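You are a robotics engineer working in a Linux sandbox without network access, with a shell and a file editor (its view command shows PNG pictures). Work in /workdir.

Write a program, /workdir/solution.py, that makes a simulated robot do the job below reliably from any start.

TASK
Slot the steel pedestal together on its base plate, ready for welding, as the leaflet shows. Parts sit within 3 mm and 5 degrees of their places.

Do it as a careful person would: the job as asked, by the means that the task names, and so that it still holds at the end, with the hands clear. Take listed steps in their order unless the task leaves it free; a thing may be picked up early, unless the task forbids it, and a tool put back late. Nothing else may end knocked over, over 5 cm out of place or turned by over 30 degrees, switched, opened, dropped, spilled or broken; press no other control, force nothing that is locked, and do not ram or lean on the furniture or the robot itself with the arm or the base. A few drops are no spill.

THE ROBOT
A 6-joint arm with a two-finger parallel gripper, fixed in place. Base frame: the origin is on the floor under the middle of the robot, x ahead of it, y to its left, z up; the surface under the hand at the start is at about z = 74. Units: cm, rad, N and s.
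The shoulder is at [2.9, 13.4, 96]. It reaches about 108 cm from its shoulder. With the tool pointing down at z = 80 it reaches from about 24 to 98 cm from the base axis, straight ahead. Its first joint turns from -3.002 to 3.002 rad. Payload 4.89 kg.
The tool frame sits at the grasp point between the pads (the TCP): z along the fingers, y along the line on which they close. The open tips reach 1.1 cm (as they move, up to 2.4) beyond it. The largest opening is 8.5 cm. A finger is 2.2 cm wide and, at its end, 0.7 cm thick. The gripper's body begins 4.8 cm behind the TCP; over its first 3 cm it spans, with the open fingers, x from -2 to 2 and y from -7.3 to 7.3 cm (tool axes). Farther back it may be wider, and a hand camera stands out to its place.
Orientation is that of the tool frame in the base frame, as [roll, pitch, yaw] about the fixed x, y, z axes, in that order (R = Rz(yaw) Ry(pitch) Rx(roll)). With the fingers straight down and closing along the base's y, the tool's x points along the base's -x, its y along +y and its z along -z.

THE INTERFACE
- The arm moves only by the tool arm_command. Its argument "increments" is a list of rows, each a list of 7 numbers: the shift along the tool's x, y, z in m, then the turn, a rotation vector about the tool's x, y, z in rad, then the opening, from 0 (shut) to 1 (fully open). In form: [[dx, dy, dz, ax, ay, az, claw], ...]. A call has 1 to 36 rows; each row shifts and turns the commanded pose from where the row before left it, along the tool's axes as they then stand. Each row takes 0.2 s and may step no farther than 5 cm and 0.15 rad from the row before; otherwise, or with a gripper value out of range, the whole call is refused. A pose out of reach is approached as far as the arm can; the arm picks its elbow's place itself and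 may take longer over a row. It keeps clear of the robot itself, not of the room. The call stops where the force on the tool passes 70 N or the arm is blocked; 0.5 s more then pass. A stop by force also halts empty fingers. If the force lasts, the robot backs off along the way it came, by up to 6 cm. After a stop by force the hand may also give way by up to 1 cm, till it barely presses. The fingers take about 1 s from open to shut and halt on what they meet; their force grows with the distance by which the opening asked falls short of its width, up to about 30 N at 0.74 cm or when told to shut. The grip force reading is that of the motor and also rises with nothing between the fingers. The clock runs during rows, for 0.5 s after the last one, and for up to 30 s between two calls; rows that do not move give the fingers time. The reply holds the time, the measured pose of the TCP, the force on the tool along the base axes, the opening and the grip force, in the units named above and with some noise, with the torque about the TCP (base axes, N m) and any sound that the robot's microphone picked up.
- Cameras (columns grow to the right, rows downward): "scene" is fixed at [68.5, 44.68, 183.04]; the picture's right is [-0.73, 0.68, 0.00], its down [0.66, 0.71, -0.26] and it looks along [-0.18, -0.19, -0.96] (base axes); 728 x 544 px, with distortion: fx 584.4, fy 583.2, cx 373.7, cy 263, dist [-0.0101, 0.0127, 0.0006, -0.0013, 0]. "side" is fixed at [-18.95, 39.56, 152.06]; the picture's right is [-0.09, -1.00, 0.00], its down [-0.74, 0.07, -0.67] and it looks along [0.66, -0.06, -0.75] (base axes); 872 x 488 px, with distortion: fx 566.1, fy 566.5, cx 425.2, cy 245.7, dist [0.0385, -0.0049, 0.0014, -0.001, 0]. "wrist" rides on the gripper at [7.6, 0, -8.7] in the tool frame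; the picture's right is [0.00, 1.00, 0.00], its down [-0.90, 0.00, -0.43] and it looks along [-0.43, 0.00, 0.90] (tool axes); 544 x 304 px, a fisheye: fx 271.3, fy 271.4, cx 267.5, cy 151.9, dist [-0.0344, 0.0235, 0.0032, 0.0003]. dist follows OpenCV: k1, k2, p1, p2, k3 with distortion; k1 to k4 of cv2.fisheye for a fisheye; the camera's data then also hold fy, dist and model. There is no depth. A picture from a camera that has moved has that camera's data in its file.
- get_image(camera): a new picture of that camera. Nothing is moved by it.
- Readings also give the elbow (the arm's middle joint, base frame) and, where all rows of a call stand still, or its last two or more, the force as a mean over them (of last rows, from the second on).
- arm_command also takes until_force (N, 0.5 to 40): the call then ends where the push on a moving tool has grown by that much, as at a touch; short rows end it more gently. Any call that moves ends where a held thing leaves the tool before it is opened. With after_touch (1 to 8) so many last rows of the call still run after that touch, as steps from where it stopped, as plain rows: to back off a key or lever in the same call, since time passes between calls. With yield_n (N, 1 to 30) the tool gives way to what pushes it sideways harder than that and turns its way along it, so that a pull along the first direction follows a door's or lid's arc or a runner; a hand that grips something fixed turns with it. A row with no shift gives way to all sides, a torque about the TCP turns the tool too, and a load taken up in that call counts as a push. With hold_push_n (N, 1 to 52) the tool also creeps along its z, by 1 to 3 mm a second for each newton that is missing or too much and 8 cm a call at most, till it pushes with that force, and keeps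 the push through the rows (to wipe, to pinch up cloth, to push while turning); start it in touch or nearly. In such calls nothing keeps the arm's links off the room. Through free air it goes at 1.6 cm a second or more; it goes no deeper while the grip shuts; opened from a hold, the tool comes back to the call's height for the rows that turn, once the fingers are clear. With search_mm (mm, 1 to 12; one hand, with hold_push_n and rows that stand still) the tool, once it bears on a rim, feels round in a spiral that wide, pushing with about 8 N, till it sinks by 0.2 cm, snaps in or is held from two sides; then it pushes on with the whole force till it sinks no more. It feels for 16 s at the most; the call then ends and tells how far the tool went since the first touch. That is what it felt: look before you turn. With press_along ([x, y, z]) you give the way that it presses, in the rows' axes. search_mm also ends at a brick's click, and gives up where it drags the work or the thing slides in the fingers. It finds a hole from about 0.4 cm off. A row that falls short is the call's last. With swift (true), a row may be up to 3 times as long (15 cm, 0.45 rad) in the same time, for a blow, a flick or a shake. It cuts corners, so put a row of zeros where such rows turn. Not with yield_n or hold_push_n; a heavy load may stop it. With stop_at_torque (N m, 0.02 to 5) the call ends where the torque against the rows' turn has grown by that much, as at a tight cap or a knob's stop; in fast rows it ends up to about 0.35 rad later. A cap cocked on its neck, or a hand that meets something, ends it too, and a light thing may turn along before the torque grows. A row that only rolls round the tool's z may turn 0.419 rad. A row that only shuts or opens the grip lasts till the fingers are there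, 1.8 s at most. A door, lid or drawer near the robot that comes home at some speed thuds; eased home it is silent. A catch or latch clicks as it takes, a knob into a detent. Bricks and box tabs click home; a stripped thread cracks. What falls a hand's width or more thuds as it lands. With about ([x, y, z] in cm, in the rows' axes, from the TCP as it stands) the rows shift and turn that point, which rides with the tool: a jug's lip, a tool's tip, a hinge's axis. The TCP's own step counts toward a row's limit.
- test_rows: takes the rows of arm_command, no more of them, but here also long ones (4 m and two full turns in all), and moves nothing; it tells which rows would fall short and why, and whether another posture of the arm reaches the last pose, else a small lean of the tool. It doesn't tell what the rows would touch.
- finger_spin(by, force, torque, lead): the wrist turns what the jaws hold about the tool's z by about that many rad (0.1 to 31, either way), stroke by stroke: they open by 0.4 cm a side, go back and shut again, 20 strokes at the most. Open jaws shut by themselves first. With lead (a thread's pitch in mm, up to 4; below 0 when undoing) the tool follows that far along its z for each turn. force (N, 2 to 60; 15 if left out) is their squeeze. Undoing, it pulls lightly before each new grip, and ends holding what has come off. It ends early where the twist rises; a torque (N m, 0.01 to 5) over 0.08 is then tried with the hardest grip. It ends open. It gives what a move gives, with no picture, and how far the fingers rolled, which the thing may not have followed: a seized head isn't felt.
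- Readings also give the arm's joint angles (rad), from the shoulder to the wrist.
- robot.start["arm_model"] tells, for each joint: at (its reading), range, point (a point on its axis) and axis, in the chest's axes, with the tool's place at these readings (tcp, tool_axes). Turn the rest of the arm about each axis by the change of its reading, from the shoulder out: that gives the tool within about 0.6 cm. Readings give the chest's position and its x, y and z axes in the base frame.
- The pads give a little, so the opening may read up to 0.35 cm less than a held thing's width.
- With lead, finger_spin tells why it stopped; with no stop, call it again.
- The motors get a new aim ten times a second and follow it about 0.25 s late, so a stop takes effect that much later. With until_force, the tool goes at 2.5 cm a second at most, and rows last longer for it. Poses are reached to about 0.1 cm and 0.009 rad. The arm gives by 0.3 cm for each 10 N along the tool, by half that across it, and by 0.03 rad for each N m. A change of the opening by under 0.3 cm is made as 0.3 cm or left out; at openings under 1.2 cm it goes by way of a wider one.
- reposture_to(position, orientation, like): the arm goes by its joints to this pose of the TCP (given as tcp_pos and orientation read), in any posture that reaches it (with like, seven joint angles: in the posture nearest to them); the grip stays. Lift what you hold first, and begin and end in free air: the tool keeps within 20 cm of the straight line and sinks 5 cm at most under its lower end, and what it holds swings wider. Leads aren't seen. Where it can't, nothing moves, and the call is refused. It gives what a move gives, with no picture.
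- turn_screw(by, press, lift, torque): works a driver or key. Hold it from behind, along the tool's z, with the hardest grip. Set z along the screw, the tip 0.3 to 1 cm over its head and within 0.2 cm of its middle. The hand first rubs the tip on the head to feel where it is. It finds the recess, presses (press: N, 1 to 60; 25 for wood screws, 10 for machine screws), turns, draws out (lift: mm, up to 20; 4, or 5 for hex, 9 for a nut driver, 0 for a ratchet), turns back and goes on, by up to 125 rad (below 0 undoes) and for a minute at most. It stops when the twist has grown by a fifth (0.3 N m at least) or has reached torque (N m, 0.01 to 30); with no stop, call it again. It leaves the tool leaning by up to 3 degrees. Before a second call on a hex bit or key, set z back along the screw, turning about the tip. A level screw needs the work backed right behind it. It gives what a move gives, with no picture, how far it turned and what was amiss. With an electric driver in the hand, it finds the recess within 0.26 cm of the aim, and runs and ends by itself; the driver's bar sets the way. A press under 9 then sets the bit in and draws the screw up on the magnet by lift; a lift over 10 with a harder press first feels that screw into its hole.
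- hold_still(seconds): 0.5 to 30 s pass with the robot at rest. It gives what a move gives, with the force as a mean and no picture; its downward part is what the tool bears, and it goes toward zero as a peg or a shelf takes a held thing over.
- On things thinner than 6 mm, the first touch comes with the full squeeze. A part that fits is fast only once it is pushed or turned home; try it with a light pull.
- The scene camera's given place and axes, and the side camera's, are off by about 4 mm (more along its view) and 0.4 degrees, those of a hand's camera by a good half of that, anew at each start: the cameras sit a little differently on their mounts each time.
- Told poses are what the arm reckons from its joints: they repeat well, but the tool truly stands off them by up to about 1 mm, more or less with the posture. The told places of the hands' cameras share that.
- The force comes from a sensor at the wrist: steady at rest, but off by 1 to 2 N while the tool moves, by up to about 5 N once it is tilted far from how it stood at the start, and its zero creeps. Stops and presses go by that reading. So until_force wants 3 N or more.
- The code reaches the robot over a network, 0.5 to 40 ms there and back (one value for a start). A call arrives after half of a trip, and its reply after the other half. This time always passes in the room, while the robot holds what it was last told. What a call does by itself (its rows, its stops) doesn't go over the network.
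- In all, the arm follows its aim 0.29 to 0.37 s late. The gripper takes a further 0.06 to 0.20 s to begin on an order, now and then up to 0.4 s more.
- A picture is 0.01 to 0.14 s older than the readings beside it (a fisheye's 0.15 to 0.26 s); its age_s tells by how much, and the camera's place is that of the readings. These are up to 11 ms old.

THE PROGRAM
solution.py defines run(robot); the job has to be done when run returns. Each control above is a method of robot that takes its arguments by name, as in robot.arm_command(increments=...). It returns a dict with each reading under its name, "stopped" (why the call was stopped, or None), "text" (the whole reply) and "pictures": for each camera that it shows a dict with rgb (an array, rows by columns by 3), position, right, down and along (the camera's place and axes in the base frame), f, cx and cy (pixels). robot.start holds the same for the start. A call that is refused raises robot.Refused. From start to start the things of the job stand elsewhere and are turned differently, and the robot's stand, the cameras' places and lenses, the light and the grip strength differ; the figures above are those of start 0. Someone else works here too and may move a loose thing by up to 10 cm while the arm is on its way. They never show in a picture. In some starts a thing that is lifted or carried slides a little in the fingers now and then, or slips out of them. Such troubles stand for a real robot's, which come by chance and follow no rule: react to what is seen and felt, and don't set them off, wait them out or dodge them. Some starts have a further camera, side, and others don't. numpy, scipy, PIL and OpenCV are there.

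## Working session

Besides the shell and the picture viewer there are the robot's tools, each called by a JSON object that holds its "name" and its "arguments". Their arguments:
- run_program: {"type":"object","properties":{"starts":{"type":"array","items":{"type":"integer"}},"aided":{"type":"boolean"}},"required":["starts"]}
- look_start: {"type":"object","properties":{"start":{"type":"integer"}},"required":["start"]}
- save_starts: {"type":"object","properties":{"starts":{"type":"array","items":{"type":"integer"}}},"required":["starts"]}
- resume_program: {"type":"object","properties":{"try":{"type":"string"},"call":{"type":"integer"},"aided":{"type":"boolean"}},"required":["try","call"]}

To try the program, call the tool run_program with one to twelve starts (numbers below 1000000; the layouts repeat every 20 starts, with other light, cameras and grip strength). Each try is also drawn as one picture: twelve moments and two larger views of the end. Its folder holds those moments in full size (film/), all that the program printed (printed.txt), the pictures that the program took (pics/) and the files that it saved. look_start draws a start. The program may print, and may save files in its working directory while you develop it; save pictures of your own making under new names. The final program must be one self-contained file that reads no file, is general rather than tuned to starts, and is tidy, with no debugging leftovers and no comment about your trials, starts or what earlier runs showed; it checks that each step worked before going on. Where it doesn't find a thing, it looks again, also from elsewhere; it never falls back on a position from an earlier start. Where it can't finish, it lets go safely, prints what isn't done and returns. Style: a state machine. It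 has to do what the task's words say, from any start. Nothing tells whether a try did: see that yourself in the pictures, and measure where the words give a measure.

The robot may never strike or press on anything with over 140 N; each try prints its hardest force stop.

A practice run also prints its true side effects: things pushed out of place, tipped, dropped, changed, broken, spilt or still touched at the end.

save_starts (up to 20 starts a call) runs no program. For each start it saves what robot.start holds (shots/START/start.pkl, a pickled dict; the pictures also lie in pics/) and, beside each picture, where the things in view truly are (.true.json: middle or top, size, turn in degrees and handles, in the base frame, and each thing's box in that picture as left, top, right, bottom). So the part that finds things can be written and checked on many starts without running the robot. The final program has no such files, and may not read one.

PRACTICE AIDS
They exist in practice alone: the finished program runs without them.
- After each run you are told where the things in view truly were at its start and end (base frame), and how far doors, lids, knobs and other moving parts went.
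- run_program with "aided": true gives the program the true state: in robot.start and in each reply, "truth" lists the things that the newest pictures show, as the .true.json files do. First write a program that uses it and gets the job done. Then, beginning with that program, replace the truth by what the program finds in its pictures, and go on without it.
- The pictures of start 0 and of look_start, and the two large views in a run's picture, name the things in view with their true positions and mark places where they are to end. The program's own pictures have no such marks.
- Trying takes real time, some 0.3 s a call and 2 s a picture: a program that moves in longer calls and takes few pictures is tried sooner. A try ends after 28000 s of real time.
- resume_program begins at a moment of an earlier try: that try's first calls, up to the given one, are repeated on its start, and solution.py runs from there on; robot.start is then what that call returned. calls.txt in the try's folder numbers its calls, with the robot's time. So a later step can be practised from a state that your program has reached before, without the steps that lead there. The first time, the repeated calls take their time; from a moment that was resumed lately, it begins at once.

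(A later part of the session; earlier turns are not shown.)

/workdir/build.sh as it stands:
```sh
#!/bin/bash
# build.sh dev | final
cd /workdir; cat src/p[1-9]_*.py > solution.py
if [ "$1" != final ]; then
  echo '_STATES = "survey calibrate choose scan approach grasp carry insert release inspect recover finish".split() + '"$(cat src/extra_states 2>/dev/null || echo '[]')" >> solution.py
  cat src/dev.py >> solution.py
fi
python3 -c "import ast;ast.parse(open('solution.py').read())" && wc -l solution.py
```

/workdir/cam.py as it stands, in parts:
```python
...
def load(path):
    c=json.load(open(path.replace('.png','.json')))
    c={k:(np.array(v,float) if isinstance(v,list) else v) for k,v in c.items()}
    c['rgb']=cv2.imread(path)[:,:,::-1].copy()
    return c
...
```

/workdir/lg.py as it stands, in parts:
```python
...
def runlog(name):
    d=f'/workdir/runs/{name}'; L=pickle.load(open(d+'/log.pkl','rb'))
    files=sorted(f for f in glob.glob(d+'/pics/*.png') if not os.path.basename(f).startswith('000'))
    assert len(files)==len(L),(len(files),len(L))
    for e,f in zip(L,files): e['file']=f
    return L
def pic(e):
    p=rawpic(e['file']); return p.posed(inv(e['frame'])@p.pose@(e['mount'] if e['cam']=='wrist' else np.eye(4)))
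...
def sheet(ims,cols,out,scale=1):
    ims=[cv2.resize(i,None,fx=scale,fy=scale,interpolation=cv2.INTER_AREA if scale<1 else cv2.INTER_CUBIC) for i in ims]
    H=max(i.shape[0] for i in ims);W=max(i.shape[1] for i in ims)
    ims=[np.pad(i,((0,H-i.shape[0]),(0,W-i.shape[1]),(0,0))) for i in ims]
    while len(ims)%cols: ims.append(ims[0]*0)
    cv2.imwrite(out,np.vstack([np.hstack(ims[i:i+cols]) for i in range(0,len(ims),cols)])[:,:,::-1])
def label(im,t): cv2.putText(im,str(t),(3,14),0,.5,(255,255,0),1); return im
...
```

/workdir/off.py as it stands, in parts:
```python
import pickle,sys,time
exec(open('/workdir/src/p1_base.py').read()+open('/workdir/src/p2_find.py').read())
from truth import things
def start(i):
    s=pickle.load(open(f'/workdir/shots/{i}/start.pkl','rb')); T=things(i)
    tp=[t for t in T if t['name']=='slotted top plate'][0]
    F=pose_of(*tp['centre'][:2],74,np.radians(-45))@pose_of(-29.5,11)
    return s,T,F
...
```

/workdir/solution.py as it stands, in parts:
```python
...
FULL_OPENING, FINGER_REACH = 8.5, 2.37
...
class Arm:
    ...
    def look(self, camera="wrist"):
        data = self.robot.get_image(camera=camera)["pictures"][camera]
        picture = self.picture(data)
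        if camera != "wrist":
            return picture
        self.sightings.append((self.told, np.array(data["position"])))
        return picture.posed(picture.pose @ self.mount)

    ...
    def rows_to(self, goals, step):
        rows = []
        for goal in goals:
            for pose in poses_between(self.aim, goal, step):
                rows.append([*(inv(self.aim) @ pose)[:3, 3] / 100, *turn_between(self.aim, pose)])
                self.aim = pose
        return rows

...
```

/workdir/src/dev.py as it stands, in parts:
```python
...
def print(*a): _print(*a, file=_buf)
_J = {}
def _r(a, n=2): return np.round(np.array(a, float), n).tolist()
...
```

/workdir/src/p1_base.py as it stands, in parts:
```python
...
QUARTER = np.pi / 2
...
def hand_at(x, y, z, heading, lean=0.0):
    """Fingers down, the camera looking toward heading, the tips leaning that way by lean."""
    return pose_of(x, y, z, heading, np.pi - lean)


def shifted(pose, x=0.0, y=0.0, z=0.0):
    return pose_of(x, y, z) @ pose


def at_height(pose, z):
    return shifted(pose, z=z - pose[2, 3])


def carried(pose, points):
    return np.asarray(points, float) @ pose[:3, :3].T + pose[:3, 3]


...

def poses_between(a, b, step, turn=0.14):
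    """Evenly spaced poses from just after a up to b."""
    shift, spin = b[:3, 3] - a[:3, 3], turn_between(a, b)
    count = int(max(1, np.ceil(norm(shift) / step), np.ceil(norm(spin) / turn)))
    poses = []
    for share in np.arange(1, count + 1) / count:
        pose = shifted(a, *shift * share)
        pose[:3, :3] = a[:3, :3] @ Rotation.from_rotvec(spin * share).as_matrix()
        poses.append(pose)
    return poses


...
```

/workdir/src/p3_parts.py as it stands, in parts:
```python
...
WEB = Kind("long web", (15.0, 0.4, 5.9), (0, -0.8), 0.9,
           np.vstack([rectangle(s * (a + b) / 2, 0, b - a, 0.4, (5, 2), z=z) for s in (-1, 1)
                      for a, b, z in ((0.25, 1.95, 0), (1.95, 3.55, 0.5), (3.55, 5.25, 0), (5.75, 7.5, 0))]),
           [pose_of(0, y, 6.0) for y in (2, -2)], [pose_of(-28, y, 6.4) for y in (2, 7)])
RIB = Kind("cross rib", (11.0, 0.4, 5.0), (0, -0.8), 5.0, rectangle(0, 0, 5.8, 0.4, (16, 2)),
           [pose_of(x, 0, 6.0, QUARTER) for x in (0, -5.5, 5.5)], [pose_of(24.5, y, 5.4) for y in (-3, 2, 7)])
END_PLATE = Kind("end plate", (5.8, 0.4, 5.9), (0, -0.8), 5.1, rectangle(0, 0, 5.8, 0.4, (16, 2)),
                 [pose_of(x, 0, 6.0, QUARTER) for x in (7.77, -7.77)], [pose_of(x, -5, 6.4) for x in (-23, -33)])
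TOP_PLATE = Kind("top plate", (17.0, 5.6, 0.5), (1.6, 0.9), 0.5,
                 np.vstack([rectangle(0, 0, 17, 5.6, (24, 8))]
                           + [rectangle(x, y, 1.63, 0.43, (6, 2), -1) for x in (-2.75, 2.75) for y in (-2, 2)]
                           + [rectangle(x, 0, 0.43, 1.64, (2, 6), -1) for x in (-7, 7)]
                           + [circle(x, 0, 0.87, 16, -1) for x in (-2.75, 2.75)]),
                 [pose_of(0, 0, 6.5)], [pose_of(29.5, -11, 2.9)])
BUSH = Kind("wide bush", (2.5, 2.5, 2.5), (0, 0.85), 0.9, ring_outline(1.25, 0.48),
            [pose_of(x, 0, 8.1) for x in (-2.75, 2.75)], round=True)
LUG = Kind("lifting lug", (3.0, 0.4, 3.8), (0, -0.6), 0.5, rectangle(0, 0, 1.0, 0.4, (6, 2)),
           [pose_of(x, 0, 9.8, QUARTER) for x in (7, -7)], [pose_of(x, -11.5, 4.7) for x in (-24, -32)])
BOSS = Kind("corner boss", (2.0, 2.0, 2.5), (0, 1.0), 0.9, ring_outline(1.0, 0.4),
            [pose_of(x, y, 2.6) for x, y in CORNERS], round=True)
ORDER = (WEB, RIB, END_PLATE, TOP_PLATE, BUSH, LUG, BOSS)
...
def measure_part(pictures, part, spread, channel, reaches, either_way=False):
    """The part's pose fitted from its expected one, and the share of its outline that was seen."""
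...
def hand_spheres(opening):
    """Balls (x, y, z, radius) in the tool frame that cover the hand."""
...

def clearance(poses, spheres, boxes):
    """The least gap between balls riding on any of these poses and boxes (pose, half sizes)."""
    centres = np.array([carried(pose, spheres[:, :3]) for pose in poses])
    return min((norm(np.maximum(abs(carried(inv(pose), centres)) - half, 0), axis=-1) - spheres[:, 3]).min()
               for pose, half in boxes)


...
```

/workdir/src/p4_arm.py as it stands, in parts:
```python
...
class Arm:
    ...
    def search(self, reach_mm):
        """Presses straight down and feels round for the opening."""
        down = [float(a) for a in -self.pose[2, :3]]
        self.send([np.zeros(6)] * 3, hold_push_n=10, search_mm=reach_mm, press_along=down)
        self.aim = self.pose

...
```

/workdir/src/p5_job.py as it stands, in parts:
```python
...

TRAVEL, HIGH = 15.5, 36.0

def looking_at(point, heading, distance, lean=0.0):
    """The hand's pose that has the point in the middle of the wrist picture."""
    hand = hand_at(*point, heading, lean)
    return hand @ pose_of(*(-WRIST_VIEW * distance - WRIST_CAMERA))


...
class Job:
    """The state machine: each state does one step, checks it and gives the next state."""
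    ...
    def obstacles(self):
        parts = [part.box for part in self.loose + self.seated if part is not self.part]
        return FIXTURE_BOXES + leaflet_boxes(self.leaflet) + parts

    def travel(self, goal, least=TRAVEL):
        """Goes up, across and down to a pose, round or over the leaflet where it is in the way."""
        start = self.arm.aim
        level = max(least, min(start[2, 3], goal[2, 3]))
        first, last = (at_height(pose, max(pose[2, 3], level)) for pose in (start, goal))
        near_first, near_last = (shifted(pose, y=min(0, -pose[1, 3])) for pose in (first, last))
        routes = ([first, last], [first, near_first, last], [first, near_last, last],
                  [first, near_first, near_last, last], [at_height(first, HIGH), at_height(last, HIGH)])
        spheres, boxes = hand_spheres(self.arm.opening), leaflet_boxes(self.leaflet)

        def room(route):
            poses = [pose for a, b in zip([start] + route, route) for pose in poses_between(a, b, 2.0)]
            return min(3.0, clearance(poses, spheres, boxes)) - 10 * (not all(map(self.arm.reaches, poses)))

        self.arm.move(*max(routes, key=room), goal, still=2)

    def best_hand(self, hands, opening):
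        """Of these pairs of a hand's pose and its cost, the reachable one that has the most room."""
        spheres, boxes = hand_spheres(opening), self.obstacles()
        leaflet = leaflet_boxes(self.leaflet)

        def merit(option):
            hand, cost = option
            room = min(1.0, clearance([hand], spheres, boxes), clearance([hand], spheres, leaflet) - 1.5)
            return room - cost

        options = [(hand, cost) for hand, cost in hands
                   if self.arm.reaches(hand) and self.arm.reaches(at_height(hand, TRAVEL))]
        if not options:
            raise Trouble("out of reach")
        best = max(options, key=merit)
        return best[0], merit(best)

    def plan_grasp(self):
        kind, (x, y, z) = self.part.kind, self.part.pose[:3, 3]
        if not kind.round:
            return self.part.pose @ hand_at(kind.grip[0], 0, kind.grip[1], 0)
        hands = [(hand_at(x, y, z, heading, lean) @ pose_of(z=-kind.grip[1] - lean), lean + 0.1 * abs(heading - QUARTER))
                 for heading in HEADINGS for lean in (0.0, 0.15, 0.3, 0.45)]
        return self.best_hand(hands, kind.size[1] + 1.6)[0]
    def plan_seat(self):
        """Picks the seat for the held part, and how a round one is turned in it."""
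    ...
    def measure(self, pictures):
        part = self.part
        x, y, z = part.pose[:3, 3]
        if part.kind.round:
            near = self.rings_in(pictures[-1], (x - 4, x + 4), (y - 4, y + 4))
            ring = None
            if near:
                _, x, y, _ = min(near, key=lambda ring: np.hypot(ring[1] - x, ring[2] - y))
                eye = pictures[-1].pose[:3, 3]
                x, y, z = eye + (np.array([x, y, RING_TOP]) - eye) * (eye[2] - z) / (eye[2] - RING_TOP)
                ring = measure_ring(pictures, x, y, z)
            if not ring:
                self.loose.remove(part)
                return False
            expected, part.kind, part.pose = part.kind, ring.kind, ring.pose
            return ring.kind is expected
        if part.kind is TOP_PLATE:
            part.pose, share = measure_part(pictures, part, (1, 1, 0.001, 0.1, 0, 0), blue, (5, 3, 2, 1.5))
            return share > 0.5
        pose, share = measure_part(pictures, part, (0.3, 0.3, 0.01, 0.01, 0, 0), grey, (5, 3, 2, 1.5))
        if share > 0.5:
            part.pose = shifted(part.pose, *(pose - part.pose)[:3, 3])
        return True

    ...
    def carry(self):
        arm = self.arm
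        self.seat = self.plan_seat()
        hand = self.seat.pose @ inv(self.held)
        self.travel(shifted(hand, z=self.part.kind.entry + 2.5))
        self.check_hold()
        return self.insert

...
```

```bash
cd /workdir && grep -n -B8 -A12 "^trouble" runs/010_start12/full.txt | cut -c1-170;  grep -n -B8 -A12 "^trouble" runs/010_start2/full.txt | cut -c1-170; grep -n -B8 -A8 "^trouble" runs/009_start1/printed.txt | cut -c1-170; sed -n 140,150p runs/010_start12/calls.txt | cut -c1-300
```

```text
113-   [143] pic wrist tcp [24.45, 7.02, 9.17] TRUE-exp [-0.01, -0.02, -0.02] at [24.46, 6.97, 2.88] yaw -45.0 tilt 0
114-     fit_edges ([0.004, 0.012, -0.0, 0.003, 0.0, 0.0], 0.92)
115-== grasp cross rib call 143 t=209.9 w=2.0
116-   [145] t=213.4 ['until_force'] at [24.43, 7.01, 4.64] F [-0.2, -0.7, 0.5] M [0.1, -0.06, 0.02] w 2.0 | None
117-   [147] pic wrist tcp [24.42, 7.0, 4.62] TRUE-exp [-0.07, 0.04, -0.02] at [24.39, 7.04, 2.88] yaw -45.0 tilt 0
118-     fit_edges ([0.013, 0.051, -0.0, 0.0, 0.0, -0.0], 1.0)
119-== carry cross rib call 148 t=216.9 w=0.4
120-   [149] t=218.7 [] at [19.84, 5.36, 15.52] F [0.4, -0.6, 0.6] M [0.11, 0.03, 0.0] w 0.0 | r 6: the held thing left the tool
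121:trouble: stopped in row 6: the held thing left the tool; the commanded pose is now the measured one
122-== recover cross rib call 149 t=218.7 w=0.0
123-   [152] pic wrist tcp [19.84, 5.36, 21.49] TRUE-exp [0.07, 0.04, -0.02] at [24.53, 7.04, 2.88] yaw -45.0 tilt 2
124-   [153] pic scene tcp [19.84, 5.36, 21.49] TRUE-exp [0.07, 0.04, -0.02] at [24.53, 7.04, 2.88] yaw -45.0 tilt 1
125-   [154] pic side tcp [19.84, 5.36, 21.49] TRUE-exp [0.0, -0.03, -0.02] at [24.46, 6.97, 2.88] yaw -45.0 tilt 1
126-== choose cross rib call 154 t=221.9 w=2.0
127-== approach end plate call 154 t=221.9 w=2.0
128-   [156] pic wrist tcp [-23.02, -5.11, 15.51] TRUE-exp [-0.07, -0.02, -0.07] at [-23.07, -5.02, 3.38] yaw -45.0 tilt 0
129-     fit_edges ([0.005, -0.011, -0.0, -0.003, 0.0, -0.0], 1.0)
130-   [158] pic wrist tcp [-22.97, -5.06, 10.12] TRUE-exp [-0.07, -0.01, -0.07] at [-23.07, -5.02, 3.38] yaw -45.0 tilt 0
131-     fit_edges ([0.015, 0.0, -0.0, -0.003, 0.0, -0.0], 1.0)
132-== grasp end plate call 158 t=227.5 w=2.0
133-   [163] t=234.3 ['until_force'] at [-22.98, -5.07, 5.64] F [0.0, 0.1, 0.9] M [-0.02, -0.03, 0.04] w 2.0 | None
288-     fit_edges ([44.421, 9.748, 2.42, 0.99], 0.58)
289-     fit_edges ([44.442, 9.758, 2.494, 0.928], 0.74)
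290-== grasp corner boss call 292 t=452.4 w=3.6
291-   [295] t=457.2 ['until_force'] at [44.48, 9.79, 3.52] F [0.0, -0.2, 0.0] M [0.04, 0.0, 0.0] w 3.6 | None
292-   [297] pic wrist tcp [44.48, 9.79, 3.52] TRUE-exp [-0.02, 0.08, -0.05] at [44.42, 9.84, 1.19] yaw 65.0 tilt 0
293-     fit_edges ([0.001, 0.003, -0.156, 0.0, 0.0, -0.0], 0.75)
294-== carry corner boss call 298 t=460.8 w=1.99
295-   [299] t=463.7 [] at [13.62, 7.35, 15.61] F [-0.5, -0.5, 0.0] M [0.11, -0.06, 0.0] w 0.0 | r 11: the held thing left the tool
296:trouble: stopped in row 11: the held thing left the tool; the commanded pose is now the measured one
297-== recover corner boss call 299 t=463.7 w=0.0
298-   [302] pic wrist tcp [13.58, 7.37, 21.47] TRUE-exp [-23.64, -1.45, 1.15] at [20.8, 8.31, 2.39] yaw 41.0 tilt 90
299-   [303] pic scene tcp [13.58, 7.37, 21.47] TRUE-exp [-23.64, -1.45, 1.15] at [20.8, 8.31, 2.39] yaw 41.0 tilt 90
300-   [304] pic side tcp [13.58, 7.37, 21.47] TRUE-exp [-23.64, -1.45, 1.15] at [20.8, 8.31, 2.39] yaw 41.0 tilt 90
301-== scan corner boss call 304 t=467.2 w=3.6
302-   [306] pic wrist tcp [4.97, -2.99, 31.96] TRUE-exp [-23.64, -1.45, 1.15] at [20.8, 8.31, 2.39] yaw 41.0 tilt 90
303-   [307] pic scene tcp [4.97, -2.99, 31.96] TRUE-exp [-23.64, -1.45, 1.15] at [20.8, 8.31, 2.39] yaw 41.0 tilt 90
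304-   [308] pic side tcp [4.97, -2.99, 31.96] TRUE-exp [-23.64, -1.45, 1.15] at [20.8, 8.31, 2.39] yaw 41.0 tilt 90
305-   [310] pic wrist tcp [40.0, -3.02, 32.0] TRUE-exp [-23.64, -1.45, 1.15] at [20.8, 8.31, 2.39] yaw 41.0 tilt 90
306-   [311] pic scene tcp [40.0, -3.02, 32.0] TRUE-exp [-23.64, -1.45, 1.15] at [20.8, 8.31, 2.39] yaw 41.0 tilt 90
307-   [312] pic side tcp [40.0, -3.02, 32.0] TRUE-exp [-23.64, -1.45, 1.15] at [20.8, 8.31, 2.39] yaw 41.0 tilt 90
308-== choose corner boss call 312 t=474.1 w=8.52
324-     fit_edges ([16.193, 7.584, 2.453, 0.99], np.float64(0.9))
325-     fit_edges ([16.19, 7.584, 2.457, 0.988], np.float64(0.9))
326-== grasp corner boss call 326 t=510.2 w=3.64
327-   [329] t=514.9 ['until_force'] at [15.56, 7.6, 3.81] F [-0.2, 0.2, 0.0] M [-0.07, -0.05, 0.02] w 3.64 | None
328-   [331] pic wrist tcp [15.55, 7.59, 3.81] TRUE-exp [0.08, 0.01, 0.07] at [16.27, 7.61, 1.27] yaw -129.0 tilt 1
329-     fit_edges ([0.167, -0.046, 0.001, -0.0, 0.0, -0.0], np.float64(0.81))
330-== carry corner boss call 332 t=518.2 w=2.0
331-   [333] t=520.1 [] at [7.45, 3.41, 15.58] F [0.0, -0.1, -0.1] M [-0.01, -0.01, 0.0] w 0.0 | stopped in row 7: the held thing left the tool; the commanded pose is now
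332:trouble: stopped in row 7: the held thing left the tool; the commanded pose is now the measured one
333-== recover corner boss call 333 t=520.1 w=0.0
334-== finish corner boss call 333 t=520.1 w=0.0
335-not done: corner boss
336-not done: corner boss
337-END real 417 s; calls 334 left ['corner boss', 'corner boss']
140 208.4 s arm_command
141 208.4 s get_image
142 209.9 s arm_command
143 209.9 s get_image
144 211.2 s arm_command
145 213.4 s arm_command
146 215.3 s arm_command
147 215.4 s get_image
148 216.9 s arm_command
149 218.7 s arm_command
150 220.4 s arm_command
```

```bash
cd /workdir && cat > q1.py <<'EOF'
exec(open('lg.py').read())
def get(run,n):
    return next(e for e in runlog(run) if e['n']==n)
ims=[]
for run,n in [('010_start4',75),('010_start4',78),('010_start12',205),('010_start2',302),('010_start2',310),('010_start12',369)]:
    p=pic(get(run,n)); ims.append(label((255*(p.rgb/255)**.8).astype('u1'),f'{run} {n}'))
sheet(ims,2,'v/a.png',1.5)
EOF
python3 q1.py
```

```text
(no output)
```

View /workdir/v/a.png

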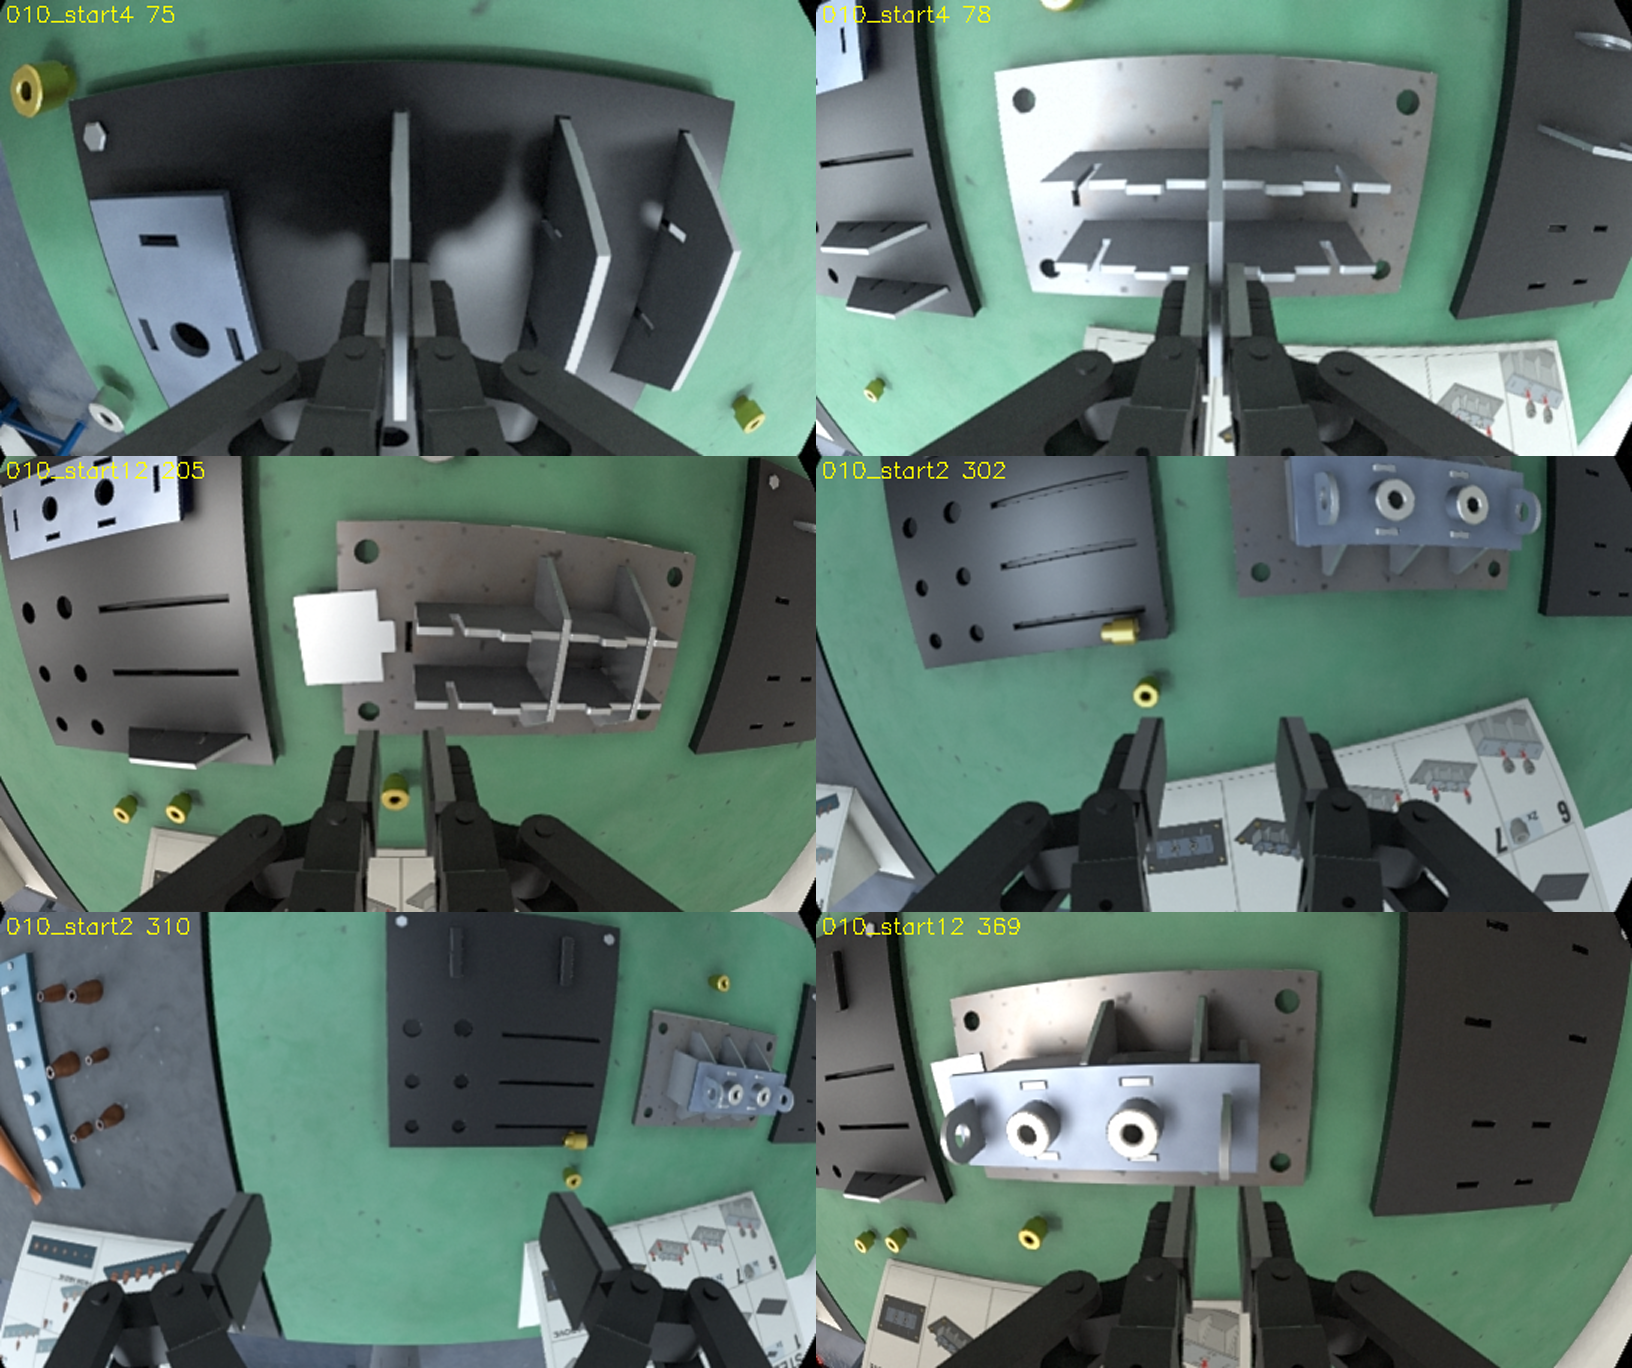

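```bash
cd /workdir && cat > ins.py <<'EOF'
import sys,re,collections
tot=collections.Counter(); bad=collections.defaultdict(list)
for name in sys.argv[1:]:
    blocks=re.split(r'\n(?=== )',open(f'runs/{name}/full.txt').read())
    prev=None
    for b in blocks:
        m=re.match(r'== (\w+) (.*?) ?call (\d+)',b)
        if m[1]=='carry': 
            c=re.findall(r'TRUE-exp (\[.*?\])',b); slide=eval(c[-1])[2] if c else 0
        if m[1]=='grasp': first=True
        if m[1]=='insert' and first:
            first=False
            if slide<-0.22: continue
            tot[m[2]]+=1
            if re.search('search_mm|SWEEP',b):
                pts=re.findall(r"\['(\w+)'.*?\] at (\[.*?\])",b)
                bad[m[2]].append((name[4:],[p[1] for p in pts if p[0]=='until_force']))
for k in tot:
    print(k,len(bad[k]),'of',tot[k])
    for x in bad[k]: print('   ',x[0],*x[1])
EOF
python3 ins.py 010_start{2,3,5,6,8,9,10,12,13,14}
```

```text
long web 4 of 20
    start6 [0.01, 2.05, 6.02] [-0.07, 2.04, 5.22]
    start10 [0.04, -1.99, 6.0] [-0.07, -2.04, 5.18]
    start12 [0.03, -2.0, 6.0] [-0.08, -2.08, 5.15]
    start13 [-0.01, 2.02, 5.92] [-0.1, 2.01, 5.13]
cross rib 2 of 28
    start12 [-0.03, 0.6, 8.37] [-0.03, 0.01, 7.7] [-0.04, -0.23, 5.28]
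    start12 [-5.55, 0.6, 8.18] [-5.53, -0.06, 7.53] [-5.53, -0.02, 5.17]
end plate 2 of 19
    start5 [-8.16, 0.06, 6.68] [-7.72, 0.06, 5.92] [-7.78, -0.09, 5.1]
    start10 [-8.2, -0.02, 6.76] [-7.78, -0.02, 5.96] [-7.84, -0.02, 5.2]
top plate 1 of 10
    start12 [1.61, 0.04, 8.0] [1.62, -0.17, 7.45]
wide bush 2 of 19
    start5 [-2.75, 0.15, 9.93] [-2.85, -0.15, 9.0]
    start5 [2.74, 0.08, 9.6] [2.81, 0.03, 8.89]
lifting lug 16 of 19
    start2 [6.98, -0.01, 9.63] [7.04, 0.1, 9.15]
    start2 [-6.99, 0.05, 9.75] [-6.92, 0.17, 9.3]
    start3 [7.01, 0.1, 9.71] [7.02, 0.15, 9.2]
    start3 [-7.02, -0.03, 9.69] [-7.02, 0.16, 9.2]
    start5 [-7.0, 0.03, 9.65] [-6.97, 0.22, 9.18]
    start6 [6.93, -0.0, 9.68] [7.07, -0.19, 9.69] [6.96, -0.21, 9.68]
    start6 [-7.04, 0.01, 9.65] [-6.88, 0.12, 9.62] [-7.15, 0.22, 9.14]
    start8 [7.02, 0.05, 9.75] [7.07, 0.28, 9.25]
    start8 [-7.02, -0.0, 9.71] [-7.11, 0.39, 9.22]
    start9 [6.95, -0.06, 9.68] [7.11, -0.09, 9.2]
    start9 [-7.0, 0.07, 9.69] [-7.02, 0.23, 9.18]
    start10 [6.99, 0.02, 9.69] [7.08, 0.09, 9.19]
    start13 [7.04, -0.08, 9.71] [7.13, 0.25, 9.24]
    start13 [-7.08, 0.03, 9.65] [-7.01, 0.14, 9.64] [-7.14, 0.77, 9.17]
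    start14 [7.02, -0.0, 9.7] [7.04, -0.01, 9.23]
    start14 [-6.99, 0.02, 9.69] [-6.9, 0.16, 9.2]
corner boss 12 of 39
    start2 [10.28, 5.13, 4.39] [10.29, 5.15, 3.63]
    start3 [-10.29, -5.16, 4.46] [-10.25, -5.18, 3.66]
    start5 [-10.21, 5.23, 4.5] [-10.2, 4.97, 3.58]
    start8 [-10.3, 5.22, 4.34] [-10.42, 5.18, 3.57]
    start8 [10.26, 5.16, 4.42] [10.16, 5.04, 3.66]
    start8 [-10.31, -5.22, 4.22] [-10.4, -5.33, 3.47]
    start10 [-10.35, 5.19, 4.38] [-10.33, 5.09, 3.56]
    start10 [-10.34, -5.17, 4.28] [-10.4, -5.24, 3.53]
    start12 [10.28, 5.24, 4.32] [10.21, 5.1, 3.42]
    start12 [-10.32, 5.3, 4.41] [-10.4, 5.14, 3.51]
    start12 [10.3, -5.31, 4.54] [10.11, -5.5, 3.62]
    start12 [-10.4, -5.29, 4.36] [-10.56, -5.34, 3.58]
```

```bash
cd /workdir && cp -r src src_v1 && python3 - <<'EOF'
import pickle
s=pickle.load(open('shots/0/start.pkl','rb'))
m=s['arm_model']; 
print(m if len(str(m))<2500 else str(m)[:2500]); print([k for k in s])
EOF
python3 - <<'EOF'
import pickle,numpy as np
exec(open('/workdir/lg.py').read())
for s in (2,3,4,5,6,8,9,10,11,12,13,14):
    L=pickle.load(open(f'/workdir/runs/010_start{s}/log.pkl','rb')); F=L[-1]['frame']
    print(s,'robot at',inv(F)[:2,3].round(0),end='; ')
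EOF
```

```text
{'at': [0.22811, 0.07959, 0.0, 1.92702, 2.00591, 1.5701, 0.22864], 'range': [[-2.96706, 2.96706], [-1.65806, 1.95477], [0.0, 0.0], [0.03491, 2.86234], [-1.15192, 4.76475], [-2.96706, 2.96706], [-3.05433, 3.05433]], 'point': [[6.0, 0.0, 0.0], [2.88, 13.44, 0.0], [2.88, 13.44, 0.0], [9.13, 1.45, 42.37], [43.75, 9.48, 25.82], [40.88, 21.85, 25.82], [50.61, 24.12, 15.81]], 'axis': [[0.0, 0.0, 1.0], [-0.2261, 0.9741, 0.0], [0.0, 0.0, 0.0], [-0.2261, 0.9741, 0.0], [0.2261, -0.9741, 0.0], [-0.9741, -0.2261, 0.0007], [-0.0008, 0.0005, -1.0]], 'slides': [False, False, False, False, False, False, False], 'tcp': [50.6, 24.13, 1.61], 'tool_axes': [[-1.0, 0.0006, 0.0008], [0.0006, 1.0, 0.0005], [-0.0008, 0.0005, -1.0]]}
['stopped', 'text', 'clock', 'tcp_pos', 'orientation', 'contact_force', 'moment', 'width', 'grip_force', 'joint angles', 'elbow', 'chest position', 'chest axes', 'pictures', 'arm_model']
2 robot at [ -7. -58.]; 3 robot at [ -2. -63.]; 4 robot at [  3. -68.]; 5 robot at [-12. -63.]; 6 robot at [ -7. -58.]; 8 robot at [  3. -63.]; 9 robot at [ -7. -73.]; 10 robot at [  8. -58.]; 11 robot at [ -7. -63.]; 12 robot at [ -2. -58.]; 13 robot at [ -7. -58.]; 14 robot at [  3. -68.]; 
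```

```bash
cd /workdir && python3 - <<'EOF'
s=open('src/p5_job.py').read()
a=s.index('    def travel(self'); b=s.index('    def best_hand')
s=s[:a]+'''    def travel(self, goal, least=TRAVEL):
        """Goes up, across and down to a pose. A load is kept low and is led round the pedestal."""
        start, spheres, boxes = self.arm.aim, hand_spheres(self.arm.opening), self.obstacles()
        if self.held is not None:
            spheres, least = np.vstack([spheres, load_spheres(self.part.kind, self.held)]), 0
            boxes.append((np.eye(4), np.array([200, 200, LOAD_FLOOR])))

        def clear(poses):
            return clearance(poses, spheres, boxes) > 1.0 and all(map(self.arm.reaches, poses))

        def over(pose):
            heights = np.arange(max(pose[2, 3], least), HIGH, 0.5)
            return next((z for z in heights if clear([at_height(pose, z)])), max(pose[2, 3], HIGH))

        def via(share, x, y):
            pose = poses_between(start, goal, np.inf, np.inf, count=10)[int(share * 9.99)]
            return shifted(pose, x - pose[0, 3], y - pose[1, 3])

        (x0, y0), (x1, y1) = start[:2, 3], goal[:2, 3]
        near = max(0.0, 1 - 11 / (np.hypot(x1 - x0, y1 - y0) + 1e-6))
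        ways = [[], [via(near, x0 + near * (x1 - x0), y0 + near * (y1 - y0))]]
        for lane in (-13, 12):
            ways += [[via(0.3, x0, lane)], [via(1, x1, lane)], [via(0.3, x0, lane), via(1, x1, lane)]]
        first, last, routes = over(start), over(goal), []
        for level in np.arange(min(first, last), HIGH + 2, 2.0):
            for way in ways:
                route = [at_height(start, max(first, level)), *(at_height(pose, level) for pose in way)]
                routes.append(route + [at_height(route[-1], max(last, route[-1][2, 3])), at_height(goal, max(last, level))])

        def cost(route):
            points = np.array([pose[:3, 3] for pose in (start, *route, goal)])
            return norm(np.diff(points, axis=0), axis=1) @ (points[1:, 2] + points[:-1, 2]) ** 2

        routes.sort(key=cost)
        route = next((route for route in routes
                      if clear([pose for a, b in zip(route, route[1:]) for pose in poses_between(a, b, 1.5)])), None)
        self.arm.move(*route or [at_height(pose, HIGH) for pose in (start, goal)], goal, step=3.0, still=2)

'''+s[b:]
s=s.replace("TRAVEL, HIGH = 15.5, 36.0","LOAD_FLOOR, TRAVEL, HIGH = 3.2, 15.5, 36.0")
s=s.replace("self.travel(shifted(hand, z=self.part.kind.entry + 2.5))","self.travel(shifted(hand, z=self.part.kind.entry + 3.2))")
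s=s.replace('''        pose, share = measure_part(pictures, part, (0.3, 0.3, 0.01, 0.01, 0, 0), grey, (5, 3, 2, 1.5))
        if share > 0.5:''','''        pose, share = measure_part(pictures, part, (0.3, 0.3, 0.01, 0.01, 0, 0), grey, (5, 3, 2, 1.5))
        if share > 0.5 and part.kind is not LUG:''')
open('src/p5_job.py','w').write(s)
s=open('src/p1_base.py').read()
s=s.replace('''def poses_between(a, b, step, turn=0.14):''','''def poses_between(a, b, step, turn=0.14, count=1):''').replace("count = int(max(1, np","count = int(max(count, np")
open('src/p1_base.py','w').write(s)
s=open('src/p3_parts.py').read()
s=s.replace('''def clearance(''','''def load_spheres(kind, held):
    """Balls in the tool frame that cover a held part."""
    length, width, height = kind.size
    points = [(x, y, z) for x in np.linspace(-0.5, 0.5, int(length) + 1) * length
              for y in np.linspace(-0.5, 0.5, int(width) + 1) * width for z in (-height / 2, -height)]
    return np.c_[carried(held, points), np.full(len(points), 0.2)]


def clearance(''')
open('src/p3_parts.py','w').write(s)
EOF
cat > src/drop_data.py <<'EOF'

# ---- drop survey (development only)
_rng = np.random.default_rng()
_MODE = None
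def _truth(job): 
    return [(t["name"], carried(inv(job.arm.frame), t["centre"]), t) for t in job.arm.reading.get("truth") or []]
def _drop_carry(self):
    arm = self.arm; kind = self.part.kind
    if kind not in _DROP(self):
        return _carry0(self)
    _J["state"] = "carry"
    self.seat = self.plan_seat(); hand = self.seat.pose @ inv(self.held)
    move = arm.move; box = {}
    def mv(*goals, step=4.0, still=0):
        rows = arm.rows_to(goals, step); k = int(_rng.integers(1, max(2, len(rows) - 1)))
        rows = rows[:k + 4][:36]; k = min(k, len(rows) - 1); w = min(1, (kind.size[1] + 0.5) / 8.5)
        arm.reading = arm.robot.arm_command(increments=[[*map(float, r), 0.0 if i < k - 1 else w] for i, r in enumerate(rows)])
        arm.aim = arm.pose; print("   DROP at row", k, "now", _r(arm.pose[:3, 3]))
    arm.move = mv; self.travel(shifted(hand, z=kind.entry + 3.2)); del arm.move
    self.held = None; arm.opening = FULL_OPENING; stop = arm.pose[:3, 3]
    _J["state"] = "wide"; arm.move(at_height(arm.aim, 24))
    seen = []
    for x in (-13, 13):
        self.travel(hand_at(np.clip((stop[0] + self.part.pose[0, 3]) / 2 + x, -40, 50), -6, 27, QUARTER)); arm.look(); seen += _truth(self)
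    arm.look("scene"); seen += _truth(self)
    known = [carried(p.pose, (0, 0, -p.kind.size[2] / 2)) for p in self.loose + self.seated if p is not self.part] + _J.setdefault("lost", [])
    new = [(c, t) for n, c, t in seen if kind.name in n and min([norm(c - q) for q in known] + [9]) > 1.8]
    if new:
        c, t = min(new, key=lambda e: norm((e[0] - stop)[:2])); _J["lost"].append(c)
        print("NOTE", kind.name, _r(c, 1), t["yaw"], t["tilt"], "stop", _r(stop, 0))
        _J["state"] = "close"; _J["target"] = (c, t)
        for heading, aside in ((QUARTER, 0), (QUARTER - 0.9, 0), (QUARTER + 0.9, 0)):
            try: self.travel(looking_at(c, heading, 25)); arm.look(); arm.robot.log[-1]["target"] = (c, t)
            except Trouble as e: print("trouble", e)
    else: print("NOTE", kind.name, "unseen", _r(stop, 0))
    self.loose.remove(self.part); self.empty.remove(self.seat)
    return self.choose
_carry0 = Job.carry; Job.carry = _drop_carry
def _DROP(job):
    global _MODE
    if _MODE is None:
        _MODE = _MODES[int(_rng.integers(len(_MODES)))]; print("NOTE mode", [k.name for k in _MODE[0]])
        job.empty = [s for s in job.empty if ORDER.index(s.kind) <= ORDER.index(_MODE[1])]
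        try: print(str({k: v for k, v in job.arm.robot.test_rows(increments=[[0, 0, -0.05, 0, 0, 0, 0.0], [0.9, 0, 0, 0, 0, 0, 0.0]]).items() if k != "pictures"})[:900])
        except Exception as e: print(e)
    return _MODE[0]
_MODES = [((WEB, TOP_PLATE, BOSS), BOSS), ((RIB, END_PLATE), END_PLATE), ((BUSH, LUG, BOSS), BOSS)]
_MODES = [((WEB,), WEB), ((RIB, END_PLATE, TOP_PLATE), TOP_PLATE), ((RIB, END_PLATE, TOP_PLATE), TOP_PLATE), ((BUSH, LUG, BOSS), BOSS), ((BUSH, LUG, BOSS), BOSS)]
EOF
./build.sh dev && cat src/drop_data.py >> solution.py && sed -i 's/\[-900:\]/[-1500:]/' solution.py src/dev.py && python3 -c "import ast;ast.parse(open('solution.py').read())"
```

```text
1024 solution.py
```

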